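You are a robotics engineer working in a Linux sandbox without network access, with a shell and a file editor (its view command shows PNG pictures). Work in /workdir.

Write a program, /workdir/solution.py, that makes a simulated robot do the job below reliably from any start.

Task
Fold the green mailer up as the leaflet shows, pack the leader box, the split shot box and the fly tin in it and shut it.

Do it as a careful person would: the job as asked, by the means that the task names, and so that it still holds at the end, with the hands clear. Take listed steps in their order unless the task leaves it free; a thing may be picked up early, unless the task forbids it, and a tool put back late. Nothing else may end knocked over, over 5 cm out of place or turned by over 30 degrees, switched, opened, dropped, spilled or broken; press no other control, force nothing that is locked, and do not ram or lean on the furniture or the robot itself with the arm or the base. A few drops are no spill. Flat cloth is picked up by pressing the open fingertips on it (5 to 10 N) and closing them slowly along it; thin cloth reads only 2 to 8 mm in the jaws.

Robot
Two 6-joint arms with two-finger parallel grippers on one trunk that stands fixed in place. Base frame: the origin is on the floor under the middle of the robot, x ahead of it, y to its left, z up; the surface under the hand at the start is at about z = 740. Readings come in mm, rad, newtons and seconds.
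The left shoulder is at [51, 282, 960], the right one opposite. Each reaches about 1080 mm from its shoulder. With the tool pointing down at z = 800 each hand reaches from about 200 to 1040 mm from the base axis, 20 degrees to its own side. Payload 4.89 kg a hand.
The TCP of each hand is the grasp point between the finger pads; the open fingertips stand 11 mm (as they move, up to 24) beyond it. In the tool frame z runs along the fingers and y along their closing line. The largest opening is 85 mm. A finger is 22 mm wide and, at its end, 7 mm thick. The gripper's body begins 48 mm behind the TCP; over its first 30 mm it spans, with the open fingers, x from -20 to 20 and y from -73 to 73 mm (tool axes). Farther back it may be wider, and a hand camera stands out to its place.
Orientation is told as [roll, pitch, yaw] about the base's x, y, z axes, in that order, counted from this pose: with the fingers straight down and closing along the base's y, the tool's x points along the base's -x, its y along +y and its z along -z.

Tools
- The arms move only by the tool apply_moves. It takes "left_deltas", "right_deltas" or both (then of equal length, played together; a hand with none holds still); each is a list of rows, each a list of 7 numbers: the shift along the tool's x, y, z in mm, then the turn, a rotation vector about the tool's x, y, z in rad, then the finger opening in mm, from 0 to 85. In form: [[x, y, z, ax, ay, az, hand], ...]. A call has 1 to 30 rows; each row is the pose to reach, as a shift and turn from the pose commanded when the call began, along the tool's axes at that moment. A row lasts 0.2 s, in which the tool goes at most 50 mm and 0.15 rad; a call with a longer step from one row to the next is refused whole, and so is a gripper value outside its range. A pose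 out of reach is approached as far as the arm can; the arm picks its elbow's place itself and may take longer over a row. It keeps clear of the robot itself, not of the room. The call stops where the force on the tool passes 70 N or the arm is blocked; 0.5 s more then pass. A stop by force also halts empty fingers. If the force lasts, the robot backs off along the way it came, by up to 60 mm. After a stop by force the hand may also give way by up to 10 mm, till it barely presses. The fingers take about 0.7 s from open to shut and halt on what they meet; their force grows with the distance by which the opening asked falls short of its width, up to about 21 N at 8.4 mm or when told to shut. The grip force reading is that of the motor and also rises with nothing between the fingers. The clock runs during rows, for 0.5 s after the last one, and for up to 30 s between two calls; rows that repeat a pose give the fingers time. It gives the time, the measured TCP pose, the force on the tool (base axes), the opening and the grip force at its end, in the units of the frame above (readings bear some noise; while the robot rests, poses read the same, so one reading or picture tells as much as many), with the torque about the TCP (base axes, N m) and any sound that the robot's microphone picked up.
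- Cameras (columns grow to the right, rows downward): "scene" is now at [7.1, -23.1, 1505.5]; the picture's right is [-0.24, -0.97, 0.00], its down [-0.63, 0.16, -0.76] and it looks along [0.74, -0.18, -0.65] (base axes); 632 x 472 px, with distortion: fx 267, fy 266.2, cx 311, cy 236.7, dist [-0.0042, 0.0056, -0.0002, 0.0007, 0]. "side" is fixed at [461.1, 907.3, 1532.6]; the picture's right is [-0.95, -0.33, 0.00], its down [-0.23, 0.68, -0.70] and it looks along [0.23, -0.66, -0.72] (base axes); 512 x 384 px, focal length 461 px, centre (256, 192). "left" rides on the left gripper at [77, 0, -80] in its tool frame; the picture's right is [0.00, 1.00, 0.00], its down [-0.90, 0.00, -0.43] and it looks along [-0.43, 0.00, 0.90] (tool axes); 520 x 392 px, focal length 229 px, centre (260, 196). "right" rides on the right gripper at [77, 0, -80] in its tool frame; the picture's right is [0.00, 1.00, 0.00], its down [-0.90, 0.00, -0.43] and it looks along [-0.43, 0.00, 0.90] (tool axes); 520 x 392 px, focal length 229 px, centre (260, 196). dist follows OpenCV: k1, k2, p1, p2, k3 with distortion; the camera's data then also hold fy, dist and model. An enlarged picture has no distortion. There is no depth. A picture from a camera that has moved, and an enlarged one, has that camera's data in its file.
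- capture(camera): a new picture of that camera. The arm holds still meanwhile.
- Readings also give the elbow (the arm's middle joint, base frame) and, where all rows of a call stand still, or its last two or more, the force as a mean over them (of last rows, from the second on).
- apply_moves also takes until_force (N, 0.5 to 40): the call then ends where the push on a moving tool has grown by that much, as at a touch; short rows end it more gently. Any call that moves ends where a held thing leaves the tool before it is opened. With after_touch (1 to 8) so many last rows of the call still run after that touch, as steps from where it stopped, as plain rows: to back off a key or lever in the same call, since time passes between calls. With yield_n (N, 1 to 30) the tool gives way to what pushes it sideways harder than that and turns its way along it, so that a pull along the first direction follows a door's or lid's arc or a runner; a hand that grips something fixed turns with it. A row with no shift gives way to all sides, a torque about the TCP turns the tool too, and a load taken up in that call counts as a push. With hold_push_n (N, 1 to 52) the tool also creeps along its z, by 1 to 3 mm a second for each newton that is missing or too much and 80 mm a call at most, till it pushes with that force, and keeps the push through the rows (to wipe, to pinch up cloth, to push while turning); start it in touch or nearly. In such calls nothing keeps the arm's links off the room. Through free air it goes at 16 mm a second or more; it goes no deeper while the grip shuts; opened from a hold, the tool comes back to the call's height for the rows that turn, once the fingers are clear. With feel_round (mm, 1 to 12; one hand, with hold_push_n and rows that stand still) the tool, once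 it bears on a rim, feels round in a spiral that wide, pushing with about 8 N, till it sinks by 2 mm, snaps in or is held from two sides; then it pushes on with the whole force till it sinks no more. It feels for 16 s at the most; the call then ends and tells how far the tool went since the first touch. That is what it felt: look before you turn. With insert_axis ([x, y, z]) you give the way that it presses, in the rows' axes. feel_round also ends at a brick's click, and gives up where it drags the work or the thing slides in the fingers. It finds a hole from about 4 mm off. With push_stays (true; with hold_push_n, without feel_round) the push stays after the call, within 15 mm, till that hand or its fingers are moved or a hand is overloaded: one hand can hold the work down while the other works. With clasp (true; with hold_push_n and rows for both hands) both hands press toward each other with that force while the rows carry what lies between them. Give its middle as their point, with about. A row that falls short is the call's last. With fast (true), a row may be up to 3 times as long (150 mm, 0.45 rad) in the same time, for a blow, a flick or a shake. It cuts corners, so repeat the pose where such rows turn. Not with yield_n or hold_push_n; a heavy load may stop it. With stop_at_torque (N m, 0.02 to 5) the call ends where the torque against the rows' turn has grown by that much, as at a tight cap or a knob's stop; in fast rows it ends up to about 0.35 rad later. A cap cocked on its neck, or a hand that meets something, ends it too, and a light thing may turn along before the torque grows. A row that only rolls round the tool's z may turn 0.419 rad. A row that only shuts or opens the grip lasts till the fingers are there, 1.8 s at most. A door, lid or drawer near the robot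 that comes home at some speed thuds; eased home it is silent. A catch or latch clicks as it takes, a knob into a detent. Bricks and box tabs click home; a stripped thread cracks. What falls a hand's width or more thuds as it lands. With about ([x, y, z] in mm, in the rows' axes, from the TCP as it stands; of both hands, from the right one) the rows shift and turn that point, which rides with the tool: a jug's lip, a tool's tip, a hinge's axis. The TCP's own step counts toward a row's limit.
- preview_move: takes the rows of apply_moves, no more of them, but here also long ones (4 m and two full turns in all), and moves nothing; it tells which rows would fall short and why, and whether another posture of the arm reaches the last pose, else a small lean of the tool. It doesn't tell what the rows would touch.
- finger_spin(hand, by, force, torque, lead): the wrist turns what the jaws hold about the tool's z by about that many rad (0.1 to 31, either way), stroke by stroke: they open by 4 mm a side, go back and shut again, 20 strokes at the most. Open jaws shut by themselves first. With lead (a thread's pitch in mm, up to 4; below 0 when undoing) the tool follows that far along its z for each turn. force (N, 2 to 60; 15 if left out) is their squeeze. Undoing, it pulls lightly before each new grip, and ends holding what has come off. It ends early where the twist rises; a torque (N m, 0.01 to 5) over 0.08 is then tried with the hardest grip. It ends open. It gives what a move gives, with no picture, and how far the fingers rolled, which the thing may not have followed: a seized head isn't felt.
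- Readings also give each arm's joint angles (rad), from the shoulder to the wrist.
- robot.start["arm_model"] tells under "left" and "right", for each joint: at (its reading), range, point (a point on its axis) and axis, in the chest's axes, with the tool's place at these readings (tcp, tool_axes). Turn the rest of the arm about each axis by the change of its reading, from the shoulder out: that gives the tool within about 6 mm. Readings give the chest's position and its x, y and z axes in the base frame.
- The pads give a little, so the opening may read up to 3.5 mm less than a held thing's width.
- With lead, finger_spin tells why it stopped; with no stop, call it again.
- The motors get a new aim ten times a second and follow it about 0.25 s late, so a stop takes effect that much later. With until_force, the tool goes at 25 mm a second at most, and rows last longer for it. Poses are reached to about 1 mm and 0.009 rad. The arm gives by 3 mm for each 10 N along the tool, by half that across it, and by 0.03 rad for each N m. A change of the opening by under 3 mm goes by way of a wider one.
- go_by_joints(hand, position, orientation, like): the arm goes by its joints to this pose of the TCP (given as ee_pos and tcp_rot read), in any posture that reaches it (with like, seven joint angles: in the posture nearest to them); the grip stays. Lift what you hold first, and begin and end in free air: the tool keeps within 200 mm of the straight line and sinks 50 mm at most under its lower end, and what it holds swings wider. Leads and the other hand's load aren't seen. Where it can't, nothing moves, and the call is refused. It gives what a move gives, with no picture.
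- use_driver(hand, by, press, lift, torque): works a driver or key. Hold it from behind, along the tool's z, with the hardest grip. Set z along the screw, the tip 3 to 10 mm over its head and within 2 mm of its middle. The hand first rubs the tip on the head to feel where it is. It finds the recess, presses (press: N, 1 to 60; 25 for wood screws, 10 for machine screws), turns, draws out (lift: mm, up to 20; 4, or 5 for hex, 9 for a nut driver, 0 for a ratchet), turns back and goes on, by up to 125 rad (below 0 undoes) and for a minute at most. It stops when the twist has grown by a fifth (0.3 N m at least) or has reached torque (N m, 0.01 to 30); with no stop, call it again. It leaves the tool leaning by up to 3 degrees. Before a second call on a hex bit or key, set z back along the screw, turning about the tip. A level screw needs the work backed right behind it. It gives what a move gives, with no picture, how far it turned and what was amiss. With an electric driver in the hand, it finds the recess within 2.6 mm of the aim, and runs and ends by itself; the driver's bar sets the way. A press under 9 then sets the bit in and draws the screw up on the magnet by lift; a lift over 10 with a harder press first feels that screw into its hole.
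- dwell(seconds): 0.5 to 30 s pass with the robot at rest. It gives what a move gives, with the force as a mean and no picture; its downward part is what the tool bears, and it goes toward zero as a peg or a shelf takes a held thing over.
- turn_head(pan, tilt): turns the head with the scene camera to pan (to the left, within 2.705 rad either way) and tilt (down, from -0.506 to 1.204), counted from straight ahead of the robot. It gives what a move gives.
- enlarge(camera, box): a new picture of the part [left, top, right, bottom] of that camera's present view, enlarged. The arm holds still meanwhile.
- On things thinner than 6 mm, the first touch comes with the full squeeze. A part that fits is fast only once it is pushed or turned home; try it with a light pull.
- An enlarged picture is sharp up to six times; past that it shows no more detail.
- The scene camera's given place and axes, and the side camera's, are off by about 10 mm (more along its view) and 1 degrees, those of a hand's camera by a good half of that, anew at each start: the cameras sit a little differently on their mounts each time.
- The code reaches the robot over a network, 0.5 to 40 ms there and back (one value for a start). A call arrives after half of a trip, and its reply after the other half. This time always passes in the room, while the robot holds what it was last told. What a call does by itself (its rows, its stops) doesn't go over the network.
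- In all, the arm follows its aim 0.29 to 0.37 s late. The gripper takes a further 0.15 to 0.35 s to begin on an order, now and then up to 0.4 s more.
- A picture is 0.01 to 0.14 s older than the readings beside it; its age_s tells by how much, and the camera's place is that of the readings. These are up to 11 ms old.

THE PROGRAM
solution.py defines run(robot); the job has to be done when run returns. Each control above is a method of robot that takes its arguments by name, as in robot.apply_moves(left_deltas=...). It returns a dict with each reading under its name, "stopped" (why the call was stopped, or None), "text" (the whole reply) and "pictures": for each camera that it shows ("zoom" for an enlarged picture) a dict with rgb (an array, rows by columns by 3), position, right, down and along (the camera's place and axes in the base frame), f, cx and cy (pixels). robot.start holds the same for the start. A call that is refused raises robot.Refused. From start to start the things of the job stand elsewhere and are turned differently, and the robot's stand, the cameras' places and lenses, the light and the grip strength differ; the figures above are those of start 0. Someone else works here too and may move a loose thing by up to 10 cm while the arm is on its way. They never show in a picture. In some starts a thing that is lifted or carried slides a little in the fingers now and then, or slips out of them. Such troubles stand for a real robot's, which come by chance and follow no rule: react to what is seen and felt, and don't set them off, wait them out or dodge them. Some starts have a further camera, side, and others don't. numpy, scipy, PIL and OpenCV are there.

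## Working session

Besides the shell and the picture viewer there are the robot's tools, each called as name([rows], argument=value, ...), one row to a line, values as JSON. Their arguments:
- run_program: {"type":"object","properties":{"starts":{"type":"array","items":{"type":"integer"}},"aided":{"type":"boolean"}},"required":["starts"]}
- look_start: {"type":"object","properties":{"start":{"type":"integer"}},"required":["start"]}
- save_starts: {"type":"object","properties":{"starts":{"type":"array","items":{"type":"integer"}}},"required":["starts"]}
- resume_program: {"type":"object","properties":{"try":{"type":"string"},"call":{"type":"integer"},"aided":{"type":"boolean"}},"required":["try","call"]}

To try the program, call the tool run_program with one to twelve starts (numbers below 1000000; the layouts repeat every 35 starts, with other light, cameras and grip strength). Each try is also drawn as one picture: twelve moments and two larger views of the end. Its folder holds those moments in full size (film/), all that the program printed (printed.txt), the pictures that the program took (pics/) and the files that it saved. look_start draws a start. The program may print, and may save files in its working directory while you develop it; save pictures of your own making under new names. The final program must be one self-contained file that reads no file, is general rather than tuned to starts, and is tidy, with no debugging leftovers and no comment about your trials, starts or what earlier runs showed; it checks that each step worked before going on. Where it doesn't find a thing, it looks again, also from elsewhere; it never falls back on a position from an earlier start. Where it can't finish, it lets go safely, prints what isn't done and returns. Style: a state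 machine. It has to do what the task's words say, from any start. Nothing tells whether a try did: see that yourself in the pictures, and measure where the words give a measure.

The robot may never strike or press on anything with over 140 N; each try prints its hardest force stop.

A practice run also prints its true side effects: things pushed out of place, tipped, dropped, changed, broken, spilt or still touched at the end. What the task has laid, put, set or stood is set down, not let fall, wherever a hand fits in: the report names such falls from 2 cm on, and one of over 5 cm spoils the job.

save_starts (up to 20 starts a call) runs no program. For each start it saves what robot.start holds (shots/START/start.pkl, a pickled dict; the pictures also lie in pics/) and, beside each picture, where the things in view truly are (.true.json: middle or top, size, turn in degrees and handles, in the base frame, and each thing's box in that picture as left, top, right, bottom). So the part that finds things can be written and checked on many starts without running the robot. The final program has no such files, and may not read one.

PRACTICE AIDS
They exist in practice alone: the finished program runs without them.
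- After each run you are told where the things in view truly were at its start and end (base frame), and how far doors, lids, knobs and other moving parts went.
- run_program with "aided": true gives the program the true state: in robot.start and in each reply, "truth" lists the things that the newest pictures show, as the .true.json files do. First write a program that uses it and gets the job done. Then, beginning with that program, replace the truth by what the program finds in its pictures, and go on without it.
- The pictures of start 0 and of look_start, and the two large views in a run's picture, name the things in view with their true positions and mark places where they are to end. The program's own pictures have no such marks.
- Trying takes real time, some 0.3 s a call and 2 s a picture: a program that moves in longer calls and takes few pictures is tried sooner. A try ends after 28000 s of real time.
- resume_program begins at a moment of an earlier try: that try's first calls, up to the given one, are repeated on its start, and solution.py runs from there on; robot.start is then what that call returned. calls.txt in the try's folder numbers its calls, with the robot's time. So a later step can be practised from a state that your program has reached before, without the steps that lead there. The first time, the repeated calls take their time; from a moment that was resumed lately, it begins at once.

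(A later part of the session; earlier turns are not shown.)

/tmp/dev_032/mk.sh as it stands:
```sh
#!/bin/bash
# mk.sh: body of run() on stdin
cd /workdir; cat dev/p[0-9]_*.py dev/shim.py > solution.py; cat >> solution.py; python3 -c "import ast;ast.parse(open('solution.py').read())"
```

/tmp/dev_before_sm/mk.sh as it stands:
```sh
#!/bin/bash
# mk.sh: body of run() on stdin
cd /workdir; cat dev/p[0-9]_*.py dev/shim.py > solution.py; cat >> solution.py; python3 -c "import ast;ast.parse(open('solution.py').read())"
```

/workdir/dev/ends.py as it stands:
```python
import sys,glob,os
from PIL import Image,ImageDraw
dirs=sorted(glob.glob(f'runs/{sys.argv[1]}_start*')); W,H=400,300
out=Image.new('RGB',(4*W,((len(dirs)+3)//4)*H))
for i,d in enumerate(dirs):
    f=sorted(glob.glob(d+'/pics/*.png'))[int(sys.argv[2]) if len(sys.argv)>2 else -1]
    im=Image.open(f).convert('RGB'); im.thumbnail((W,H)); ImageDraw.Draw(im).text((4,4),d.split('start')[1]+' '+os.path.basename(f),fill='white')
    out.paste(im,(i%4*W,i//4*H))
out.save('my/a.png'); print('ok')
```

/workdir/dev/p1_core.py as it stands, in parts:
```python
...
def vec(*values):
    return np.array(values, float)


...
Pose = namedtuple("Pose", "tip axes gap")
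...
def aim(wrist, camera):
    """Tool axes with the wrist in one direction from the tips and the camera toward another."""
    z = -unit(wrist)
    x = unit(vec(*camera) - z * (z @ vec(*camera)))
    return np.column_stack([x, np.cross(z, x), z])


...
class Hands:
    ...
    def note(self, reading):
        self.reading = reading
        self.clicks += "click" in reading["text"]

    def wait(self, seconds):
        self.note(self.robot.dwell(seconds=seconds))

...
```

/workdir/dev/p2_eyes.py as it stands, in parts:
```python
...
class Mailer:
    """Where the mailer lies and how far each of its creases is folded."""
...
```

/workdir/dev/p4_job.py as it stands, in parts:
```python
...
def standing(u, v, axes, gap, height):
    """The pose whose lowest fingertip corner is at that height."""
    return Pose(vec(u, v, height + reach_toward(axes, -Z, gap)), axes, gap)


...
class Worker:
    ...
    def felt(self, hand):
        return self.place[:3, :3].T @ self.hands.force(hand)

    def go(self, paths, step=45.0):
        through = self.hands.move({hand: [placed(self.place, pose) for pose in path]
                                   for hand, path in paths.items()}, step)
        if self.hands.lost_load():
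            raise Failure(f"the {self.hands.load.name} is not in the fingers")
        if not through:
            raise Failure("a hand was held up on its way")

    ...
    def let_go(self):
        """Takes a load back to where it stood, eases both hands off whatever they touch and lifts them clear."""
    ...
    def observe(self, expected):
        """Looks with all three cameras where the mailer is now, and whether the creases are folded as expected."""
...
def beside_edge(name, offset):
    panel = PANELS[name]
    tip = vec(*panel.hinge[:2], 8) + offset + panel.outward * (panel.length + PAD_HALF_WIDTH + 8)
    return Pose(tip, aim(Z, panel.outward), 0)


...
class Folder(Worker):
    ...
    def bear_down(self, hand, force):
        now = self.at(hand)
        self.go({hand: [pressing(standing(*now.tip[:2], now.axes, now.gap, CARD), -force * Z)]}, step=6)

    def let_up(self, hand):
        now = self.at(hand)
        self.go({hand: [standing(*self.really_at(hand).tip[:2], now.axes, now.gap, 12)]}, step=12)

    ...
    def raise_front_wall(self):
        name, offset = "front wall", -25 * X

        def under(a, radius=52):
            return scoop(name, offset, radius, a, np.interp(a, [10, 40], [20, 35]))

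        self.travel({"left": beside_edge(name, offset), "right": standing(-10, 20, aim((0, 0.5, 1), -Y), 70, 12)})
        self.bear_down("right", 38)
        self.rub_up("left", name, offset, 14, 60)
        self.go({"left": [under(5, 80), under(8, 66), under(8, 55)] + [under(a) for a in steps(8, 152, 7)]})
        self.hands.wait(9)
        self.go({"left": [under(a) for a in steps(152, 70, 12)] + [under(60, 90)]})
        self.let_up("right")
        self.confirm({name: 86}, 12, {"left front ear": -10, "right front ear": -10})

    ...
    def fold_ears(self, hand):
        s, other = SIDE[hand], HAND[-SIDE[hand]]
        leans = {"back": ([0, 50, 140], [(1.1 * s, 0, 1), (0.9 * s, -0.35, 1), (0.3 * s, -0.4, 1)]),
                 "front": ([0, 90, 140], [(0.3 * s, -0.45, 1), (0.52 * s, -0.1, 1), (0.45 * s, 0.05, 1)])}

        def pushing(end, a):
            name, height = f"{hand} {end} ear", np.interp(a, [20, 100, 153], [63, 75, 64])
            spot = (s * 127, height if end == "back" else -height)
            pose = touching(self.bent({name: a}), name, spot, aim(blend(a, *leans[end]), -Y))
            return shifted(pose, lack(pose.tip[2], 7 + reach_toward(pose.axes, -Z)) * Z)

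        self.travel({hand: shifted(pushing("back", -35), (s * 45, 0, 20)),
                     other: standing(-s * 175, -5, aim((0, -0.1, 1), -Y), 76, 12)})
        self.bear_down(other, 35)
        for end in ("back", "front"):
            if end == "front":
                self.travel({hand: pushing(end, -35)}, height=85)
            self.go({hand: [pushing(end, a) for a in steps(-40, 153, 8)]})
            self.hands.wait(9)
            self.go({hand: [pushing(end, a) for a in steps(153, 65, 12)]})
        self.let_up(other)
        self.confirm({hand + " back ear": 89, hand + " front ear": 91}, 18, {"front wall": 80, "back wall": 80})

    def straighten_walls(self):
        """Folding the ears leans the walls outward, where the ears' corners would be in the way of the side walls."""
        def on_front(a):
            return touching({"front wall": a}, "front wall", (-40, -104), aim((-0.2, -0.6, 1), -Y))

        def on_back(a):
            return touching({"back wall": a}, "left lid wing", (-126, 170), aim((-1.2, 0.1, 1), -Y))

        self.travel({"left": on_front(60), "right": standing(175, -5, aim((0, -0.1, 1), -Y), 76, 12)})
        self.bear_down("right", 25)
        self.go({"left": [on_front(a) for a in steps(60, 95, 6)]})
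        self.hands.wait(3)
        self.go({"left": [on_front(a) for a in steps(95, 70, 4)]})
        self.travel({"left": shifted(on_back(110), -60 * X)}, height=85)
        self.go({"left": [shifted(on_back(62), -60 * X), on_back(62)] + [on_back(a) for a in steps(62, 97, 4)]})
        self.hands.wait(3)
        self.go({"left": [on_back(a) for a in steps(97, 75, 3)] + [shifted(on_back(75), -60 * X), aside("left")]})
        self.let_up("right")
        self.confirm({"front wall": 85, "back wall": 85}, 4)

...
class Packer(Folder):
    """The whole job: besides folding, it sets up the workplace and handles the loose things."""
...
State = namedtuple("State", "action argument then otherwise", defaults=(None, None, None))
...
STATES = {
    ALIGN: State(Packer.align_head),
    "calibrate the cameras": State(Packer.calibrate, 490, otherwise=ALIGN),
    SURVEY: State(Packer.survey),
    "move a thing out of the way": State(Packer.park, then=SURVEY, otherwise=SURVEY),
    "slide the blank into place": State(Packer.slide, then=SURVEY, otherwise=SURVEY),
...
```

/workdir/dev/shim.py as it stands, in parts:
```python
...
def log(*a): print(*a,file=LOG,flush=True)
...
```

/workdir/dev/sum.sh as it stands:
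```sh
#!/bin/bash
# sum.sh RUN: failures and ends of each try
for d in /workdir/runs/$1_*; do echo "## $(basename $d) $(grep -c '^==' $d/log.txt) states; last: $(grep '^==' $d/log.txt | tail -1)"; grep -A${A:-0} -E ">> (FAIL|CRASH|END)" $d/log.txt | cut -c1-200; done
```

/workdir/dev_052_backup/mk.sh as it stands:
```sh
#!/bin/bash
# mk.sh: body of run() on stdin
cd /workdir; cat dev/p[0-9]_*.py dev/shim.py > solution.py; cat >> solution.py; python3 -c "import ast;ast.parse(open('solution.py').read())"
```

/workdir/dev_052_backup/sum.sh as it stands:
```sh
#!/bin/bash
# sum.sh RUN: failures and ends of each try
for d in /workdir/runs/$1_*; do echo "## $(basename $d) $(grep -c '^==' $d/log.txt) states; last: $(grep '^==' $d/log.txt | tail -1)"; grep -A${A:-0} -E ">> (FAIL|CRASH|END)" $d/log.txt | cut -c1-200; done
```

View /workdir/my/a.png

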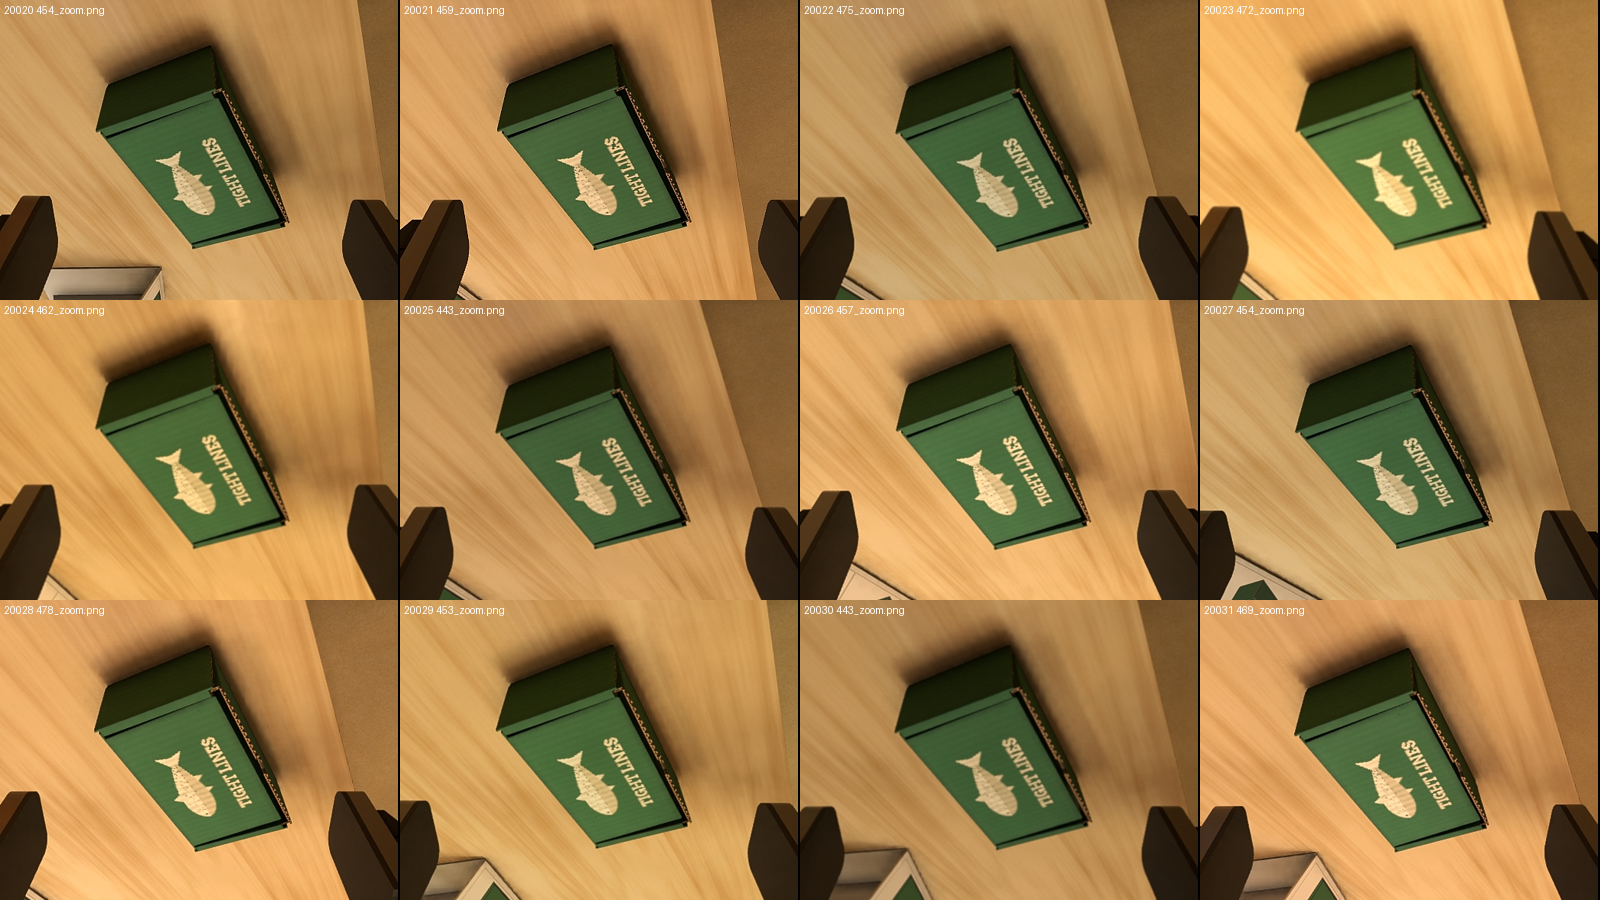

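```bash
cd /workdir; for d in runs/052_start1{28,29,30,31,32,33,34} runs/053_start*; do echo $d $(awk '/== fold the right lid wing/{f=1} /== fold the tuck/{f=0} f' $d/log.txt | grep -o "saw\|[rl]lw=[-0-9/]*\| lid=[-0-9/]*\| B=[0-9/]*" | tr '\n' ' '); done; awk '/== raise the front wall/{f=1} /== raise the right side/{f=0} f' runs/053_start140/log.txt | cut -c1-150 | grep -v HELD | grep "F=\|==\|fe="; awk '/== shut the lid/{f=1} f' runs/053_start140/log.txt | cut -c1-150
```

```text
runs/052_start128 lid=-3 llw=-1 rlw=160 B=87 rlw=94 saw lid=-3 rlw=95 llw=165 llw=163 B=91 lid=-1 llw=97 saw B=92 llw=96
runs/052_start129 lid=-3 llw=-2 rlw=161 B=88 rlw=95 saw B=88 lid=-2 rlw=95 llw=160 llw=94 saw llw=94
runs/052_start130 lid=-3 llw=-1 rlw=162 rlw=160 B=88 rlw=96 saw B=89 lid=-3 llw=-3 rlw=96 llw=156 llw=92 saw llw=92
runs/052_start131 lid=-2 llw=-2 rlw=160 B=88 rlw=94 saw llw=-4 rlw=93 llw=158 llw=94 saw llw=95
runs/052_start132 lid=-3 llw=-1 rlw=162 rlw=160 B=88 rlw=95 saw B=89 llw=-3 rlw=95 lid=-1 lid=-3 llw=163 llw=161 B=91 lid=-1 llw=96 saw llw=95
runs/052_start133 lid=-2 llw=-1 rlw=160 B=87 rlw=94 saw rlw=94 llw=156 llw=154 llw=92 saw llw=93
runs/052_start134 lid=-3 llw=-1 rlw=161 B=88 rlw=96 saw B=89 lid=-3 llw=-3 rlw=96 llw=155 llw=92 saw llw=92
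runs/053_start140 lid=-2 llw=-1 rlw=160 B=88 rlw=95 saw B=88 rlw=95 llw=159 llw=94 saw llw=94
runs/053_start143 lid=-2 llw=-1 rlw=161 B=88 rlw=95 saw rlw=94 llw=161 llw=159 B=90 llw=95 saw llw=94
runs/053_start147 lid=-2 rlw=156 rlw=92 saw lid=-3 rlw=94 llw=156 B=86 llw=92 saw llw=92
runs/053_start149 lid=-3 llw=-1 rlw=160 B=88 rlw=94 saw B=89 lid=-3 llw=-3 rlw=95 llw=157 llw=92 lid=-1 saw llw=93
runs/053_start152 lid=-2 rlw=155 rlw=92 saw lid=-2 rlw=93 llw=165 B=90 llw=98 saw B=91 llw=96
runs/053_start157 lid=-3 rlw=154 rlw=91 saw rlw=92 llw=160 llw=158 B=88 llw=94 saw B=90 llw=94
== raise the front wall call 75
 80 t137 L(-25,-119,27.9)g0 fL(-0,-15,3) | F=26 M=(631,14,-89,0)
 81 t139 L(-25,-96,54.5)g0 fL(-1,-9,5) | F=59
 82 t140 L(-25,-137,27.0)g0 | F=25
 83 t146 L(-25,-20,28.3)g0 fL(1,-5,11) | F=142 lfe=-14 rfe=-14
 84 t156 | F=144 lfe=-21 rfe=-21
 85 t158 L(-25,-110,72.3)g0 | F=85 lfe=-9 rfe=-9
>>  saw 0.93 [631.  14. -89.] [-0.2 -0.2  0.3] F=86 lfe=-7 rfe=-7
== raise the back wall call 91
== fold the right ears in call 115
 122 t256 R(72,-26,11.6)g0 | rfe=153
 124 t268 R(115,-37,16.9)g0 | F=80 rfe=90
>>  saw 0.92 [626.  13. -86.] [-0.5 -0.1  0.3] F=81 B=78 rfe=91 rbe=89
== fold the left ears in call 130
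 137 t308 L(-72,-27,13.6)g0 | B=79 F=83 lfe=154
 139 t320 L(-116,-38,19.3)g0 | F=79 lfe=91
>>  saw 0.90 [627.  12. -86.] [-0.4  0.2  0.1] lfe=93 lbe=90
== straighten the walls call 145
 148 t335 L(-39,-60,49.2)g0 | F=93
 150 t341 L(-40,-82,45.3)g0 | F=86
>>  saw 0.95 [627.  13. -86.] [-0.7 -0.9  0.1] F=86 B=85/78
== shut the lid call 385
 386 t849 R(103,-16,73.5)g50 | 
 387 t850 R(101,-16,64.1)g53 fR(0,-3,28) | 
 388 t852 L(-11,58,214.5)g48 | 
 389 t856 L(-11,52,153.4)g55 fL(-1,-1,4) | T=111
 390 t864 L(-11,-22,74.5)g48 fL(-1,-3,6) | T=109 lid=69 lwt=91
 391 t866 L(-11,-33,79.8)g54 fL(-1,3,2) | T=101
 392 t868 L(-10,-42,80.9)g66 fL(0,-1,2) | lid=72
 393 t871 L(-11,-43,60.2)g66 fL(2,-0,4) | T=88 lid=91
 394 t883 | 
 395 t885 L(-10,-45,93.5)g66 | M=(641,14,-86,0) spl=(-2,-8,11,-177,0)
 396 t888 L(-183,-70,241.4)g85 | B=91
 397 t890 R(101,-17,71.1)g50 |  stopped in row 4 (right hand): HELD
 398 t892 L(-180,-70,240.0)g85 R(102,-16,75.2)g50 | 
 399 t893 R(142,-36,105.3)g50 | 
 400 t898 | 
 401 t900 L(-179,-70,240.0)g85 R(181,-72,238.6)g85 | liw=89
>>  saw 0.85 [640.  14. -86.] [-0.1 -0.4  0. ] lid=91 T=88
== take the hands away call 404
 405 t905 L(-337,-138,408.0)g85 R(342,-186,407.6)g85 | fly=(-51,21,12,-95,0)
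>> END 904.6
```

```bash
cd /workdir && mkdir -p dev_057_backup && cp dev/p[0-9]_*.py dev_057_backup/ && sed -i 's/\[under(a) for a in steps(8, 152, 7)\]/[under(a) for a in steps(8, 158, 7)]/; s/\[under(a) for a in steps(152, 70, 12)\]/[under(a) for a in steps(158, 70, 12)]/; s/self.confirm({name: 86}, 12, {"left front ear": -10, "right front ear": -10})/self.confirm({name: 89}, 15, {"left front ear": -15, "right front ear": -15})/; s/{"front wall": 80, "back wall": 80}/{"front wall": 83, "back wall": 80}/; s/self.confirm({"front wall": 85, "back wall": 85}, 4)/self.confirm({"front wall": 87, "back wall": 86}, 5)/; s/\[on_front(a) for a in steps(60, 95, 6)\]/[on_front(a) for a in steps(60, 98, 6)]/; s/\[on_front(a) for a in steps(95, 70, 4)\]/[on_front(a) for a in steps(98, 70, 4)]/' dev/p4_job.py && diff dev_057_backup/p4_job.py dev/p4_job.py | grep '^>' ; echo | dev/mk.sh
```

```text
>         self.go({"left": [under(5, 80), under(8, 66), under(8, 55)] + [under(a) for a in steps(8, 158, 7)]})
>         self.go({"left": [under(a) for a in steps(158, 70, 12)] + [under(60, 90)]})
>         self.confirm({name: 89}, 15, {"left front ear": -15, "right front ear": -15})
>         self.confirm({hand + " back ear": 89, hand + " front ear": 91}, 18, {"front wall": 83, "back wall": 80})
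>         self.go({"left": [on_front(a) for a in steps(60, 98, 6)]})
>         self.go({"left": [on_front(a) for a in steps(98, 70, 4)]})
>         self.confirm({"front wall": 87, "back wall": 86}, 5)
```

run_program(starts=[20032,20033,20034,20035], aided=true)

```text
start 20032: the program ran to its end; ended at 919 s after 403 calls; force stops 0; side effects: none; picture: runs/058_start20032/film.png
truly, at the start (base frame, mm): green mailer middle [760.0, 53.0, 741.0], turned 56.0 degrees; leader box middle [643.0, -317.0, 748.0], turned -18.0 degrees; green mailer inside top [757.0, 55.0, 743.0], turned 56.0 degrees; split shot box middle [741.0, -194.0, 748.0], turned -128.0 degrees; fly tin middle [715.0, 374.0, 749.0], turned 127.0 degrees; green mailer tuck flap middle [559.0, 188.0, 741.0], turned to -0.0 degrees (shut 90.0, open 0.0); green mailer lid middle [624.0, 144.0, 741.0], turned to -0.0 degrees (shut 90.0, open 0.0); green mailer right lid wing middle [685.0, 236.0, 741.0], turned to 0.0 degrees (shut 90.0, open 0.0); green mailer left inner wall middle [649.0, -112.0, 741.0], turned to -0.0 degrees (shut 90.0, open 0.0); green mailer left lid wing middle [562.0, 53.0, 741.0], turned to 0.0 degrees (shut 90.0, open 0.0); green mailer back wall middle [691.0, 99.0, 741.0], turned to -0.0 degrees (shut 90.0, open 0.0); green mailer right back ear middle [758.0, 196.0, 741.0], turned to 0.0 degrees (shut 90.0, open 0.0); green mailer left wall top middle [668.0, -84.0, 741.0], turned to -0.0 degrees (shut 90.0, open 0.0); green mailer left outer wall middle [688.0, -55.0, 741.0], turned to -0.0 degrees (shut 90.0, open 0.0); green mailer left back ear middle [627.0, 1.0, 741.0], turned to 0.0 degrees (shut 90.0, open 0.0); green mailer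 left front ear middle [762.0, -91.0, 741.0], turned to -0.0 degrees (shut 90.0, open 0.0)
truly, at the end (base frame, mm): green mailer middle [644.0, 2.0, 741.0], turned -86.0 degrees; leader box middle [651.0, -47.0, 751.0], turned 5.0 degrees; green mailer inside top [648.0, 2.0, 743.0], turned -86.0 degrees; split shot box middle [637.0, 3.0, 751.0], turned -176.0 degrees; fly tin middle [663.0, 54.0, 752.0], turned 112.0 degrees
truly, parts that move: green mailer tuck flap turns from 90 (shut) to 0 (open) degrees: -0 at the start, -0.9 to 115.9 on the way, 88.2 at the end; green mailer lid turns from 90 (shut) to 0 (open) degrees: -0 at the start, -3.1 to 91.4 on the way, 91.3 at the end; green mailer right lid wing turns from 90 (shut) to 0 (open) degrees: 0 at the start, 0 to 159.7 on the way, 94 at the end; green mailer left inner wall turns from 90 (shut) to 0 (open) degrees: -0 at the start, -0.2 to 107.5 on the way, 87.7 at the end; green mailer left lid wing turns from 90 (shut) to 0 (open) degrees: 0 at the start, -1.4 to 162.2 on the way, 95.3 at the end; green mailer back wall turns from 90 (shut) to 0 (open) degrees: -0 at the start, -0 to 146.1 on the way, 91.2 at the end; green mailer right back ear turns from 90 (shut) to 0 (open) degrees: 0 at the start, -23.6 to 148.2 on the way, 89.5 at the end; green mailer left wall top turns from 90 (shut) to 0 (open) degrees: -0 at the start, -1.3 to 96.4 on the way, 91.7 at the end
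The mailer is folded, packed and shut.

start 20033: the program ran to its end; ended at 946 s after 421 calls; force stops 0; side effects: none; picture: runs/058_start20033/film.png
truly, at the start (base frame, mm): green mailer middle [684.0, -109.0, 741.0], turned -145.0 degrees; leader box middle [544.0, -482.0, 748.0], turned -9.0 degrees; green mailer inside top [687.0, -113.0, 743.0], turned -145.0 degrees; split shot box middle [786.0, -547.0, 748.0], turned 166.0 degrees; fly tin middle [535.0, 153.0, 749.0], turned -132.0 degrees; green mailer front wall middle [637.0, -42.0, 741.0], turned to 0.0 degrees (shut 90.0, open 0.0); green mailer right front ear middle [541.0, -111.0, 741.0], turned to -0.0 degrees (shut 90.0, open 0.0); green mailer right inner wall middle [522.0, -224.0, 741.0], turned to -0.0 degrees (shut 90.0, open 0.0); green mailer left front ear middle [733.0, 25.0, 741.0], turned to -0.0 degrees (shut 90.0, open 0.0); green mailer right wall top middle [550.0, -204.0, 741.0], turned to -0.0 degrees (shut 90.0, open 0.0); green mailer right outer wall middle [578.0, -184.0, 741.0], turned to -0.0 degrees (shut 90.0, open 0.0); green mailer right back ear middle [636.0, -244.0, 741.0], turned to 0.0 degrees (shut 90.0, open 0.0); green mailer right lid wing middle [689.0, -307.0, 741.0], turned to 0.0 degrees (shut 90.0, open 0.0); green mailer left outer wall middle [791.0, -34.0, 741.0], turned to -0.0 degrees (shut 90.0, open 0.0); green mailer back wall middle [732.0, -177.0, 741.0], turned to -0.0 degrees (shut 90.0, open 0.0); green mailer left wall top middle [819.0, -14.0, 741.0], turned to -0.0 degrees (shut 90.0, open 0.0)
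truly, at the end (base frame, mm): green mailer middle [594.0, -53.0, 741.0], turned -88.0 degrees; green mailer inside top [598.0, -53.0, 743.0], turned -88.0 degrees; split shot box middle [586.0, -53.0, 751.0], turned -178.0 degrees; fly tin middle [612.0, -2.0, 752.0], turned -151.0 degrees; green mailer right wall top middle [597.0, -148.0, 804.0], turned to 93.1 degrees (shut 90.0, open 0.0); green mailer right front ear middle [568.0, -149.0, 772.0], turned to 89.4 degrees (shut 90.0, open 0.0); green mailer right outer wall middle [597.0, -152.0, 773.0], turned to 89.6 degrees (shut 90.0, open 0.0); green mailer right lid wing middle [598.0, -138.0, 779.0], turned to 94.1 degrees (shut 90.0, open 0.0)
truly, parts that move: green mailer front wall turns from 90 (shut) to 0 (open) degrees: 0 at the start, 0 to 153.8 on the way, 89.1 at the end; green mailer right front ear turns from 90 (shut) to 0 (open) degrees: -0 at the start, -54.3 to 150.3 on the way, 89.4 at the end; green mailer right inner wall turns from 90 (shut) to 0 (open) degrees: -0 at the start, -0.2 to 109.5 on the way, 86.2 at the end; green mailer left front ear turns from 90 (shut) to 0 (open) degrees: -0 at the start, -54.3 to 151.5 on the way, 89.4 at the end; green mailer right wall top turns from 90 (shut) to 0 (open) degrees: -0 at the start, -2.3 to 98.3 on the way, 93.1 at the end; green mailer right outer wall turns from 90 (shut) to 0 (open) degrees: -0 at the start, -0.1 to 90.5 on the way, 89.6 at the end; green mailer right back ear turns from 90 (shut) to 0 (open) degrees: 0 at the start, -23.7 to 154 on the way, 89.5 at the end; green mailer right lid wing turns from 90 (shut) to 0 (open) degrees: 0 at the start, 0 to 159.7 on the way, 94.1 at the end
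Could not fold the left lid wing: the left lid wing stays at 88 degrees.
The mailer is folded, packed and shut.

start 20034: the program ran to its end; ended at 883 s after 391 calls; force stops 0; side effects: none; picture: runs/058_start20034/film.png
truly, at the start (base frame, mm): green mailer middle [564.0, -38.0, 741.0], turned -91.0 degrees; leader box middle [702.0, -238.0, 748.0], turned -26.0 degrees; green mailer inside top [568.0, -38.0, 743.0], turned -91.0 degrees; split shot box middle [647.0, -340.0, 748.0], turned 49.0 degrees; fly tin middle [546.0, 332.0, 749.0], turned 174.0 degrees; green mailer right inner wall middle [562.0, -237.0, 741.0], turned to -0.0 degrees (shut 90.0, open 0.0); green mailer left inner wall middle [567.0, 161.0, 741.0], turned to -0.0 degrees (shut 90.0, open 0.0); green mailer left wall top middle [567.0, 127.0, 741.0], turned to -0.0 degrees (shut 90.0, open 0.0); green mailer right wall top middle [562.0, -203.0, 741.0], turned to -0.0 degrees (shut 90.0, open 0.0); green mailer left outer wall middle [566.0, 92.0, 741.0], turned to -0.0 degrees (shut 90.0, open 0.0); green mailer left front ear middle [484.0, 81.0, 741.0], turned to -0.0 degrees (shut 90.0, open 0.0); green mailer right outer wall middle [563.0, -168.0, 741.0], turned to -0.0 degrees (shut 90.0, open 0.0); green mailer left back ear middle [648.0, 79.0, 741.0], turned to 0.0 degrees (shut 90.0, open 0.0); green mailer right front ear middle [481.0, -154.0, 741.0], turned to -0.0 degrees (shut 90.0, open 0.0); green mailer right back ear middle [644.0, -156.0, 741.0], turned to 0.0 degrees (shut 90.0, open 0.0); green mailer front wall middle [482.0, -37.0, 741.0], turned to -0.0 degrees (shut 90.0, open 0.0)
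truly, at the end (base frame, mm): green mailer middle [631.0, -16.0, 741.0], turned -89.0 degrees; leader box middle [636.0, -62.0, 751.0], turned 3.0 degrees; green mailer inside top [635.0, -16.0, 743.0], turned -89.0 degrees; split shot box middle [623.0, -16.0, 751.0], turned 2.0 degrees; fly tin middle [648.0, 35.0, 752.0], turned 155.0 degrees; green mailer right wall top middle [633.0, -111.0, 804.0], turned to 92.4 degrees (shut 90.0, open 0.0)
truly, parts that move: green mailer right inner wall turns from 90 (shut) to 0 (open) degrees: -0 at the start, -0.2 to 105.4 on the way, 87 at the end; green mailer left inner wall turns from 90 (shut) to 0 (open) degrees: -0 at the start, -0.2 to 106.6 on the way, 87.8 at the end; green mailer left wall top turns from 90 (shut) to 0 (open) degrees: -0 at the start, -2.9 to 95.5 on the way, 91.5 at the end; green mailer right wall top turns from 90 (shut) to 0 (open) degrees: -0 at the start, -3.1 to 97.1 on the way, 92.4 at the end; green mailer left outer wall turns from 90 (shut) to 0 (open) degrees: -0 at the start, -0 to 90.5 on the way, 89.6 at the end; green mailer left front ear turns from 90 (shut) to 0 (open) degrees: -0 at the start, -27.9 to 156.2 on the way, 89.4 at the end; green mailer right outer wall turns from 90 (shut) to 0 (open) degrees: -0 at the start, -0.1 to 90.4 on the way, 89.6 at the end; green mailer left back ear turns from 90 (shut) to 0 (open) degrees: 0 at the start, -10.5 to 149.3 on the way, 89.5 at the end
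The mailer is folded, packed and shut.

start 20035: the program ran to its end; ended at 940 s after 412 calls; force stops 1, the hardest at 70 N; side effects: none; picture: runs/058_start20035/film.png
truly, at the start (base frame, mm): green mailer middle [666.0, -58.0, 741.0], turned -102.0 degrees; leader box middle [815.0, -301.0, 748.0], turned 52.0 degrees; green mailer inside top [670.0, -59.0, 743.0], turned -102.0 degrees; split shot box middle [925.0, -334.0, 748.0], turned -27.0 degrees; fly tin middle [710.0, 382.0, 749.0], turned -134.0 degrees; green mailer left front ear middle [610.0, 73.0, 741.0], turned to -0.0 degrees (shut 90.0, open 0.0); green mailer left wall top middle [699.0, 103.0, 741.0], turned to -0.0 degrees (shut 90.0, open 0.0); green mailer left outer wall middle [692.0, 69.0, 741.0], turned to -0.0 degrees (shut 90.0, open 0.0); green mailer left inner wall middle [706.0, 137.0, 741.0], turned to -0.0 degrees (shut 90.0, open 0.0); green mailer front wall middle [585.0, -42.0, 741.0], turned to 0.0 degrees (shut 90.0, open 0.0); green mailer right inner wall middle [626.0, -253.0, 741.0], turned to -0.0 degrees (shut 90.0, open 0.0); green mailer right wall top middle [633.0, -220.0, 741.0], turned to -0.0 degrees (shut 90.0, open 0.0); green mailer right front ear middle [562.0, -157.0, 741.0], turned to -0.0 degrees (shut 90.0, open 0.0); green mailer right outer wall middle [640.0, -186.0, 741.0], turned to -0.0 degrees (shut 90.0, open 0.0); green mailer left back ear middle [769.0, 41.0, 741.0], turned to 0.0 degrees (shut 90.0, open 0.0); green mailer right back ear middle [722.0, -190.0, 741.0], turned to 0.0 degrees (shut 90.0, open 0.0)
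truly, at the end (base frame, mm): green mailer middle [696.0, 2.0, 741.0], turned -91.0 degrees; leader box middle [699.0, -46.0, 751.0], turned 0.0 degrees; green mailer inside top [700.0, 2.0, 743.0], turned -91.0 degrees; split shot box middle [688.0, 3.0, 751.0], turned -1.0 degrees; fly tin middle [716.0, 54.0, 752.0], turned -154.0 degrees
truly, parts that move: green mailer left front ear turns from 90 (shut) to 0 (open) degrees: -0 at the start, -51.6 to 152.8 on the way, 89.4 at the end; green mailer left wall top turns from 90 (shut) to 0 (open) degrees: -0 at the start, -3.2 to 98.1 on the way, 91.1 at the end; green mailer left outer wall turns from 90 (shut) to 0 (open) degrees: -0 at the start, -0.1 to 90.6 on the way, 89.6 at the end; green mailer left inner wall turns from 90 (shut) to 0 (open) degrees: -0 at the start, -0.3 to 109.9 on the way, 88.2 at the end; green mailer front wall turns from 90 (shut) to 0 (open) degrees: 0 at the start, 0 to 153.1 on the way, 87.5 at the end; green mailer right inner wall turns from 90 (shut) to 0 (open) degrees: -0 at the start, -0.1 to 109.2 on the way, 87.9 at the end; green mailer right wall top turns from 90 (shut) to 0 (open) degrees: -0 at the start, -2.2 to 97.9 on the way, 91.5 at the end; green mailer right front ear turns from 90 (shut) to 0 (open) degrees: -0 at the start, -51.6 to 153 on the way, 89.6 at the end
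Could not fold the right lid wing: the right lid wing stays at 90 degrees.
The mailer is folded, packed and shut.
```

```bash
cd /workdir; dev/sum.sh 058; for d in runs/058_*; do echo $d $(grep -v '^>>' $d/log.txt | grep -o " F=[0-9]*\| [lr]fe=[-0-9]*\|^== [a-z]* the [a-z]*" | sed 's/== /|/; s/ the /_/' | tr -d '\n' | sed 's/.*raise_front/rf/'); done
```

```text
## 058_start20032 33 states; last: == take the hands away call 402
>> END 918.8
## 058_start20033 32 states; last: == take the hands away call 420
>> FAIL fold the left lid wing : the left lid wing stays at 88 degrees
--
>> END 945.9
## 058_start20034 31 states; last: == take the hands away call 390
>> END 883.5
## 058_start20035 32 states; last: == take the hands away call 411
>> FAIL fold the right lid wing : the right lid wing stays at 90 degrees
--
>> END 940.3
runs/058_start20032 rf F=27 F=58 F=25 F=146 lfe=-22 rfe=-22 F=150 lfe=-42 rfe=-42 F=89 lfe=-19 rfe=-19|raise_back|fold_right F=87 rfe=152 F=83 rfe=90|fold_left F=86 lfe=153 F=82 lfe=91|straighten_walls F=93 F=89|raise_right|raise_left|crease_top|lock_right|crease_top|lock_left lfe=89|pack_leader|check_packing|pack_fly|check_packing|pack_split|check_packing|fold_right|fold_left|fold_tuck|shut_lid|take_hands
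runs/058_start20033 rf F=2 F=25 F=55 F=23 F=146 lfe=-24 rfe=-24 F=154 lfe=-54 rfe=-54 F=91 lfe=-27 rfe=-27|raise_back|fold_right rfe=150 F=89 F=85 rfe=89|fold_left F=88 lfe=152 F=84 lfe=90|straighten_walls F=93 F=91|raise_right|raise_left|crease_top rfe=92 rfe=89|lock_right|crease_top|lock_left|pack_leader|check_packing|pack_fly|check_packing|pack_split|check_packing|fold_right|fold_left|fold_left|fold_tuck|shut_lid F=89|take_hands
runs/058_start20034 rf F=26 F=56 F=24 F=145 lfe=-21 rfe=-21 F=147 lfe=-28 rfe=-28 F=87 lfe=-13 rfe=-13|raise_back|fold_right F=85 rfe=154 F=82 rfe=91|fold_left F=86 lfe=156 F=81 lfe=93|straighten_walls F=93 F=88|raise_right|raise_left|crease_top|lock_right rfe=89|crease_top|lock_left lfe=90|pack_leader|check_packing|pack_fly|check_packing|pack_split|check_packing|fold_right|fold_left|fold_tuck|shut_lid|take_hands
runs/058_start20035 rf F=26 F=57 F=25 F=148 lfe=-29 rfe=-29 F=153 lfe=-52 rfe=-52 F=90 lfe=-25 rfe=-25|raise_back|fold_right rfe=153 F=84 rfe=91|fold_left F=89 lfe=153 F=84 lfe=91|straighten_walls F=93 F=91|raise_right|raise_left|crease_top rfe=93 rfe=91|lock_right rfe=89|crease_top lfe=93 lfe=96 lfe=91|lock_left lfe=89|pack_leader|check_packing|pack_fly|check_packing|pack_split|check_packing|fold_right|fold_right|fold_left|fold_tuck|shut_lid F=89|take_hands
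```

```bash
cd /workdir && grep -B8 -A4 "passed its limit" runs/058_start20035/log.txt | cut -c1-190; grep "== raise the front wall" runs/058_start2003*/log.txt; for d in runs/058_start20033 runs/058_start20035; do awk '/== fold the right lid wing/{f=1} /== fold the tuck/{f=0} f' $d/log.txt | grep "lw=\|==" | cut -c1-150; done
```

```text
>>  mounts 0.90 0.95 0.94 0.90 0.89 0.92 0.87 0.90 0.89 [676.  -0. -91.] [-1.  -0.4  0.2] s[ 2. -4.  9.] l[0. 4. 6.] r[6. 4. 4.] [ 29. -55.] [ 29. -56.] [ 29. -53.]
== check where the blank lies call 71
 72 t127 L(-181,-70,239.9)g85 R(178,-70,241.9)g85 | 
>>  saw 0.91 [676.  -0. -91.] [-0.5 -0.  -0.1]
== raise the front wall call 75
 76 t132 L(-26,-133,8.3)g0 R(-11,18,15.0)g70 | 
 77 t134 R(-11,18,7.1)g73 fR(1,-5,31) | 
 78 t136 L(-26,-125,0.5)g0 fL(-0,-7,0) | 
 79 t137 L(-26,-126,-0.4)g0 fR(1,2,5) | M=(678,-1,-91,0) stopped in row 3 (right hand): the force on the tool passed its limit at 70 N (the reading
 80 t140 L(-26,-126,0.3)g0 fL(-0,-9,1) R(-12,18,7.1)g73 fR(2,4,35) | 
 81 t141 L(-26,-126,0.3)g0 fL(-1,-14,2) | 
 82 t144 L(-26,-119,28.0)g0 fL(-1,-17,3) | F=26
 83 t146 L(-26,-97,53.6)g0 fL(-1,-8,5) | F=57
runs/058_start20032/log.txt:== raise the front wall call 87
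runs/058_start20033/log.txt:== raise the front wall call 77
runs/058_start20034/log.txt:== raise the front wall call 75
runs/058_start20035/log.txt:== raise the front wall call 75
== fold the right lid wing call 337
 341 t751 R(53,38,114.2)g0 fR(1,-2,-0) | lid=-3 llw=-2 rlw=160
 343 t764 R(220,-49,130.1)g0 | rlw=94
>>  saw 0.93 [591. -55. -88.] [-0.6  1.2 -0.1] lid=-3 llw=-3 rlw=95
== fold the left lid wing call 350
 354 t785 L(-54,35,115.1)g0 | llw=152
 355 t795 | llw=150
 356 t799 L(-222,-50,131.1)g0 | B=85 llw=87
>>  saw 0.94 [592. -55. -88.] [-0.6  1.4  0.1] llw=88
== fold the left lid wing call 368
 372 t824 L(-51,39,115.4)g0 | llw=155
 374 t837 L(-221,-50,130.4)g0 | llw=91
>>  saw 0.92 [593. -55. -88.] [-0.5  1.4  0.3] llw=91
== fold the right lid wing call 329
 333 t741 R(54,38,112.4)g0 fR(1,-2,1) | lid=-3 llw=-1 rlw=154
 334 t750 | rlw=152
 335 t754 R(219,-50,127.6)g0 | B=85 rlw=89
>>  saw 0.93 [692.   0. -91.] [-0.5  0.6 -0. ] lid=-2 rlw=90
== fold the right lid wing call 347
 351 t780 R(50,40,114.2)g0 fR(0,-1,2) | rlw=157
 353 t794 R(220,-51,130.8)g0 | M=(693,0,-91,0) rlw=93
>>  saw 0.94 [693.   0. -91.] [-0.8  0.5  0.1] rlw=93
== fold the left lid wing call 360
 364 t817 L(-53,36,114.3)g0 | llw=166
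 365 t827 | llw=164
 366 t830 L(-219,-49,131.2)g0 | B=90 llw=98
>>  saw 0.92 [694.   1. -91.] [-0.4  0.4 -0. ] B=91 llw=97
```

```bash
cd /workdir; cat > dev/x6.py <<'E'
STOP='raise the back wall'
def trial(j):
    global VERBOSE
    VERBOSE=False; R=j.eyes.robot; name,offset="front wall",-25*X; tally=Counter(); slid={}
    variants={'now':(20,0.5,70,38),'lean.3':(35,0.3,70,38),'gap30':(20,0.5,30,38),'shut':(20,0.5,0,38)}
    jolts=[0]; note=j.hands.note
    def n2(r): jolts[0]+='passed its limit' in (r['stopped'] or ''); note(r)
    j.hands.note=n2
    for rep in range(9):
        for k,(v,lean,gap,force) in variants.items():
            j.mailer=Mailer(*R.pl[:2,3],np.degrees(np.arctan2(R.pl[1,0],R.pl[0,0])),{}); jolts[0]=0; x0=R.pl[0,3]
            try:
                j.go({'left':[beside_edge(name,offset)],'right':[standing(-10,v,aim((0,lean,1),-Y),gap,25)]*3+[standing(-10,v,aim((0,lean,1),-Y),gap,12)]})
                j.bear_down('right',force); fz=j.felt('right')[2]
                p=lambda b:Pose(vec(-25,-114-11+b,0.2),aim(Z,-Y),0)
                bite=2.5; j.go({'left':[p(-8),p(bite)]},step=4)
                for _ in range(4):
                    m=16+j.felt('left')[1]
                    if m<2: break
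                    bite+=np.clip(m/2.2,1,5); j.go({'left':[p(bite)]*2},step=3)
                j.go({'left':[p(bite)]*6}); fl=j.felt('left'); fr=j.felt('right')
                j.go({'left':[p(-8)]},step=6); j.let_up('right')
                log(k,jolts[0],f'{fz:.0f}',fl.round(),fr.round(),f'{R.pl[0,3]-x0:.1f}')
            except Failure as e: log(k,'fail',e); j.let_go()
            tally[k]+=jolts[0]; slid[k]=slid.get(k,0)+R.pl[0,3]-x0
    log('TALLY',dict(tally),{k:round(v) for k,v in slid.items()}); VERBOSE=True
    j.observe({}); wait=j.hands.wait
    def w(s):
        if s==9:
            for t in (9,8,8): wait(t); log('held',R.ang.get('front wall'),R.ang.get('left front ear'))
    j.hands.wait=w
    Packer.raise_front_wall(j); log('SET',R.ang.get('front wall'),R.ang.get('left front ear'))
STATES['raise the front wall']=State(trial,then='raise the back wall',otherwise='raise the back wall')
E
sed -i 's/steps(8, 158, 7)/steps(8, 153, 7)/; s/under(a) for a in steps(158, 70, 12)/under(a) for a in steps(153, 70, 12)/' dev/p4_job.py; dev/mk.sh < dev/x6.py
```

```text
(no output)
```

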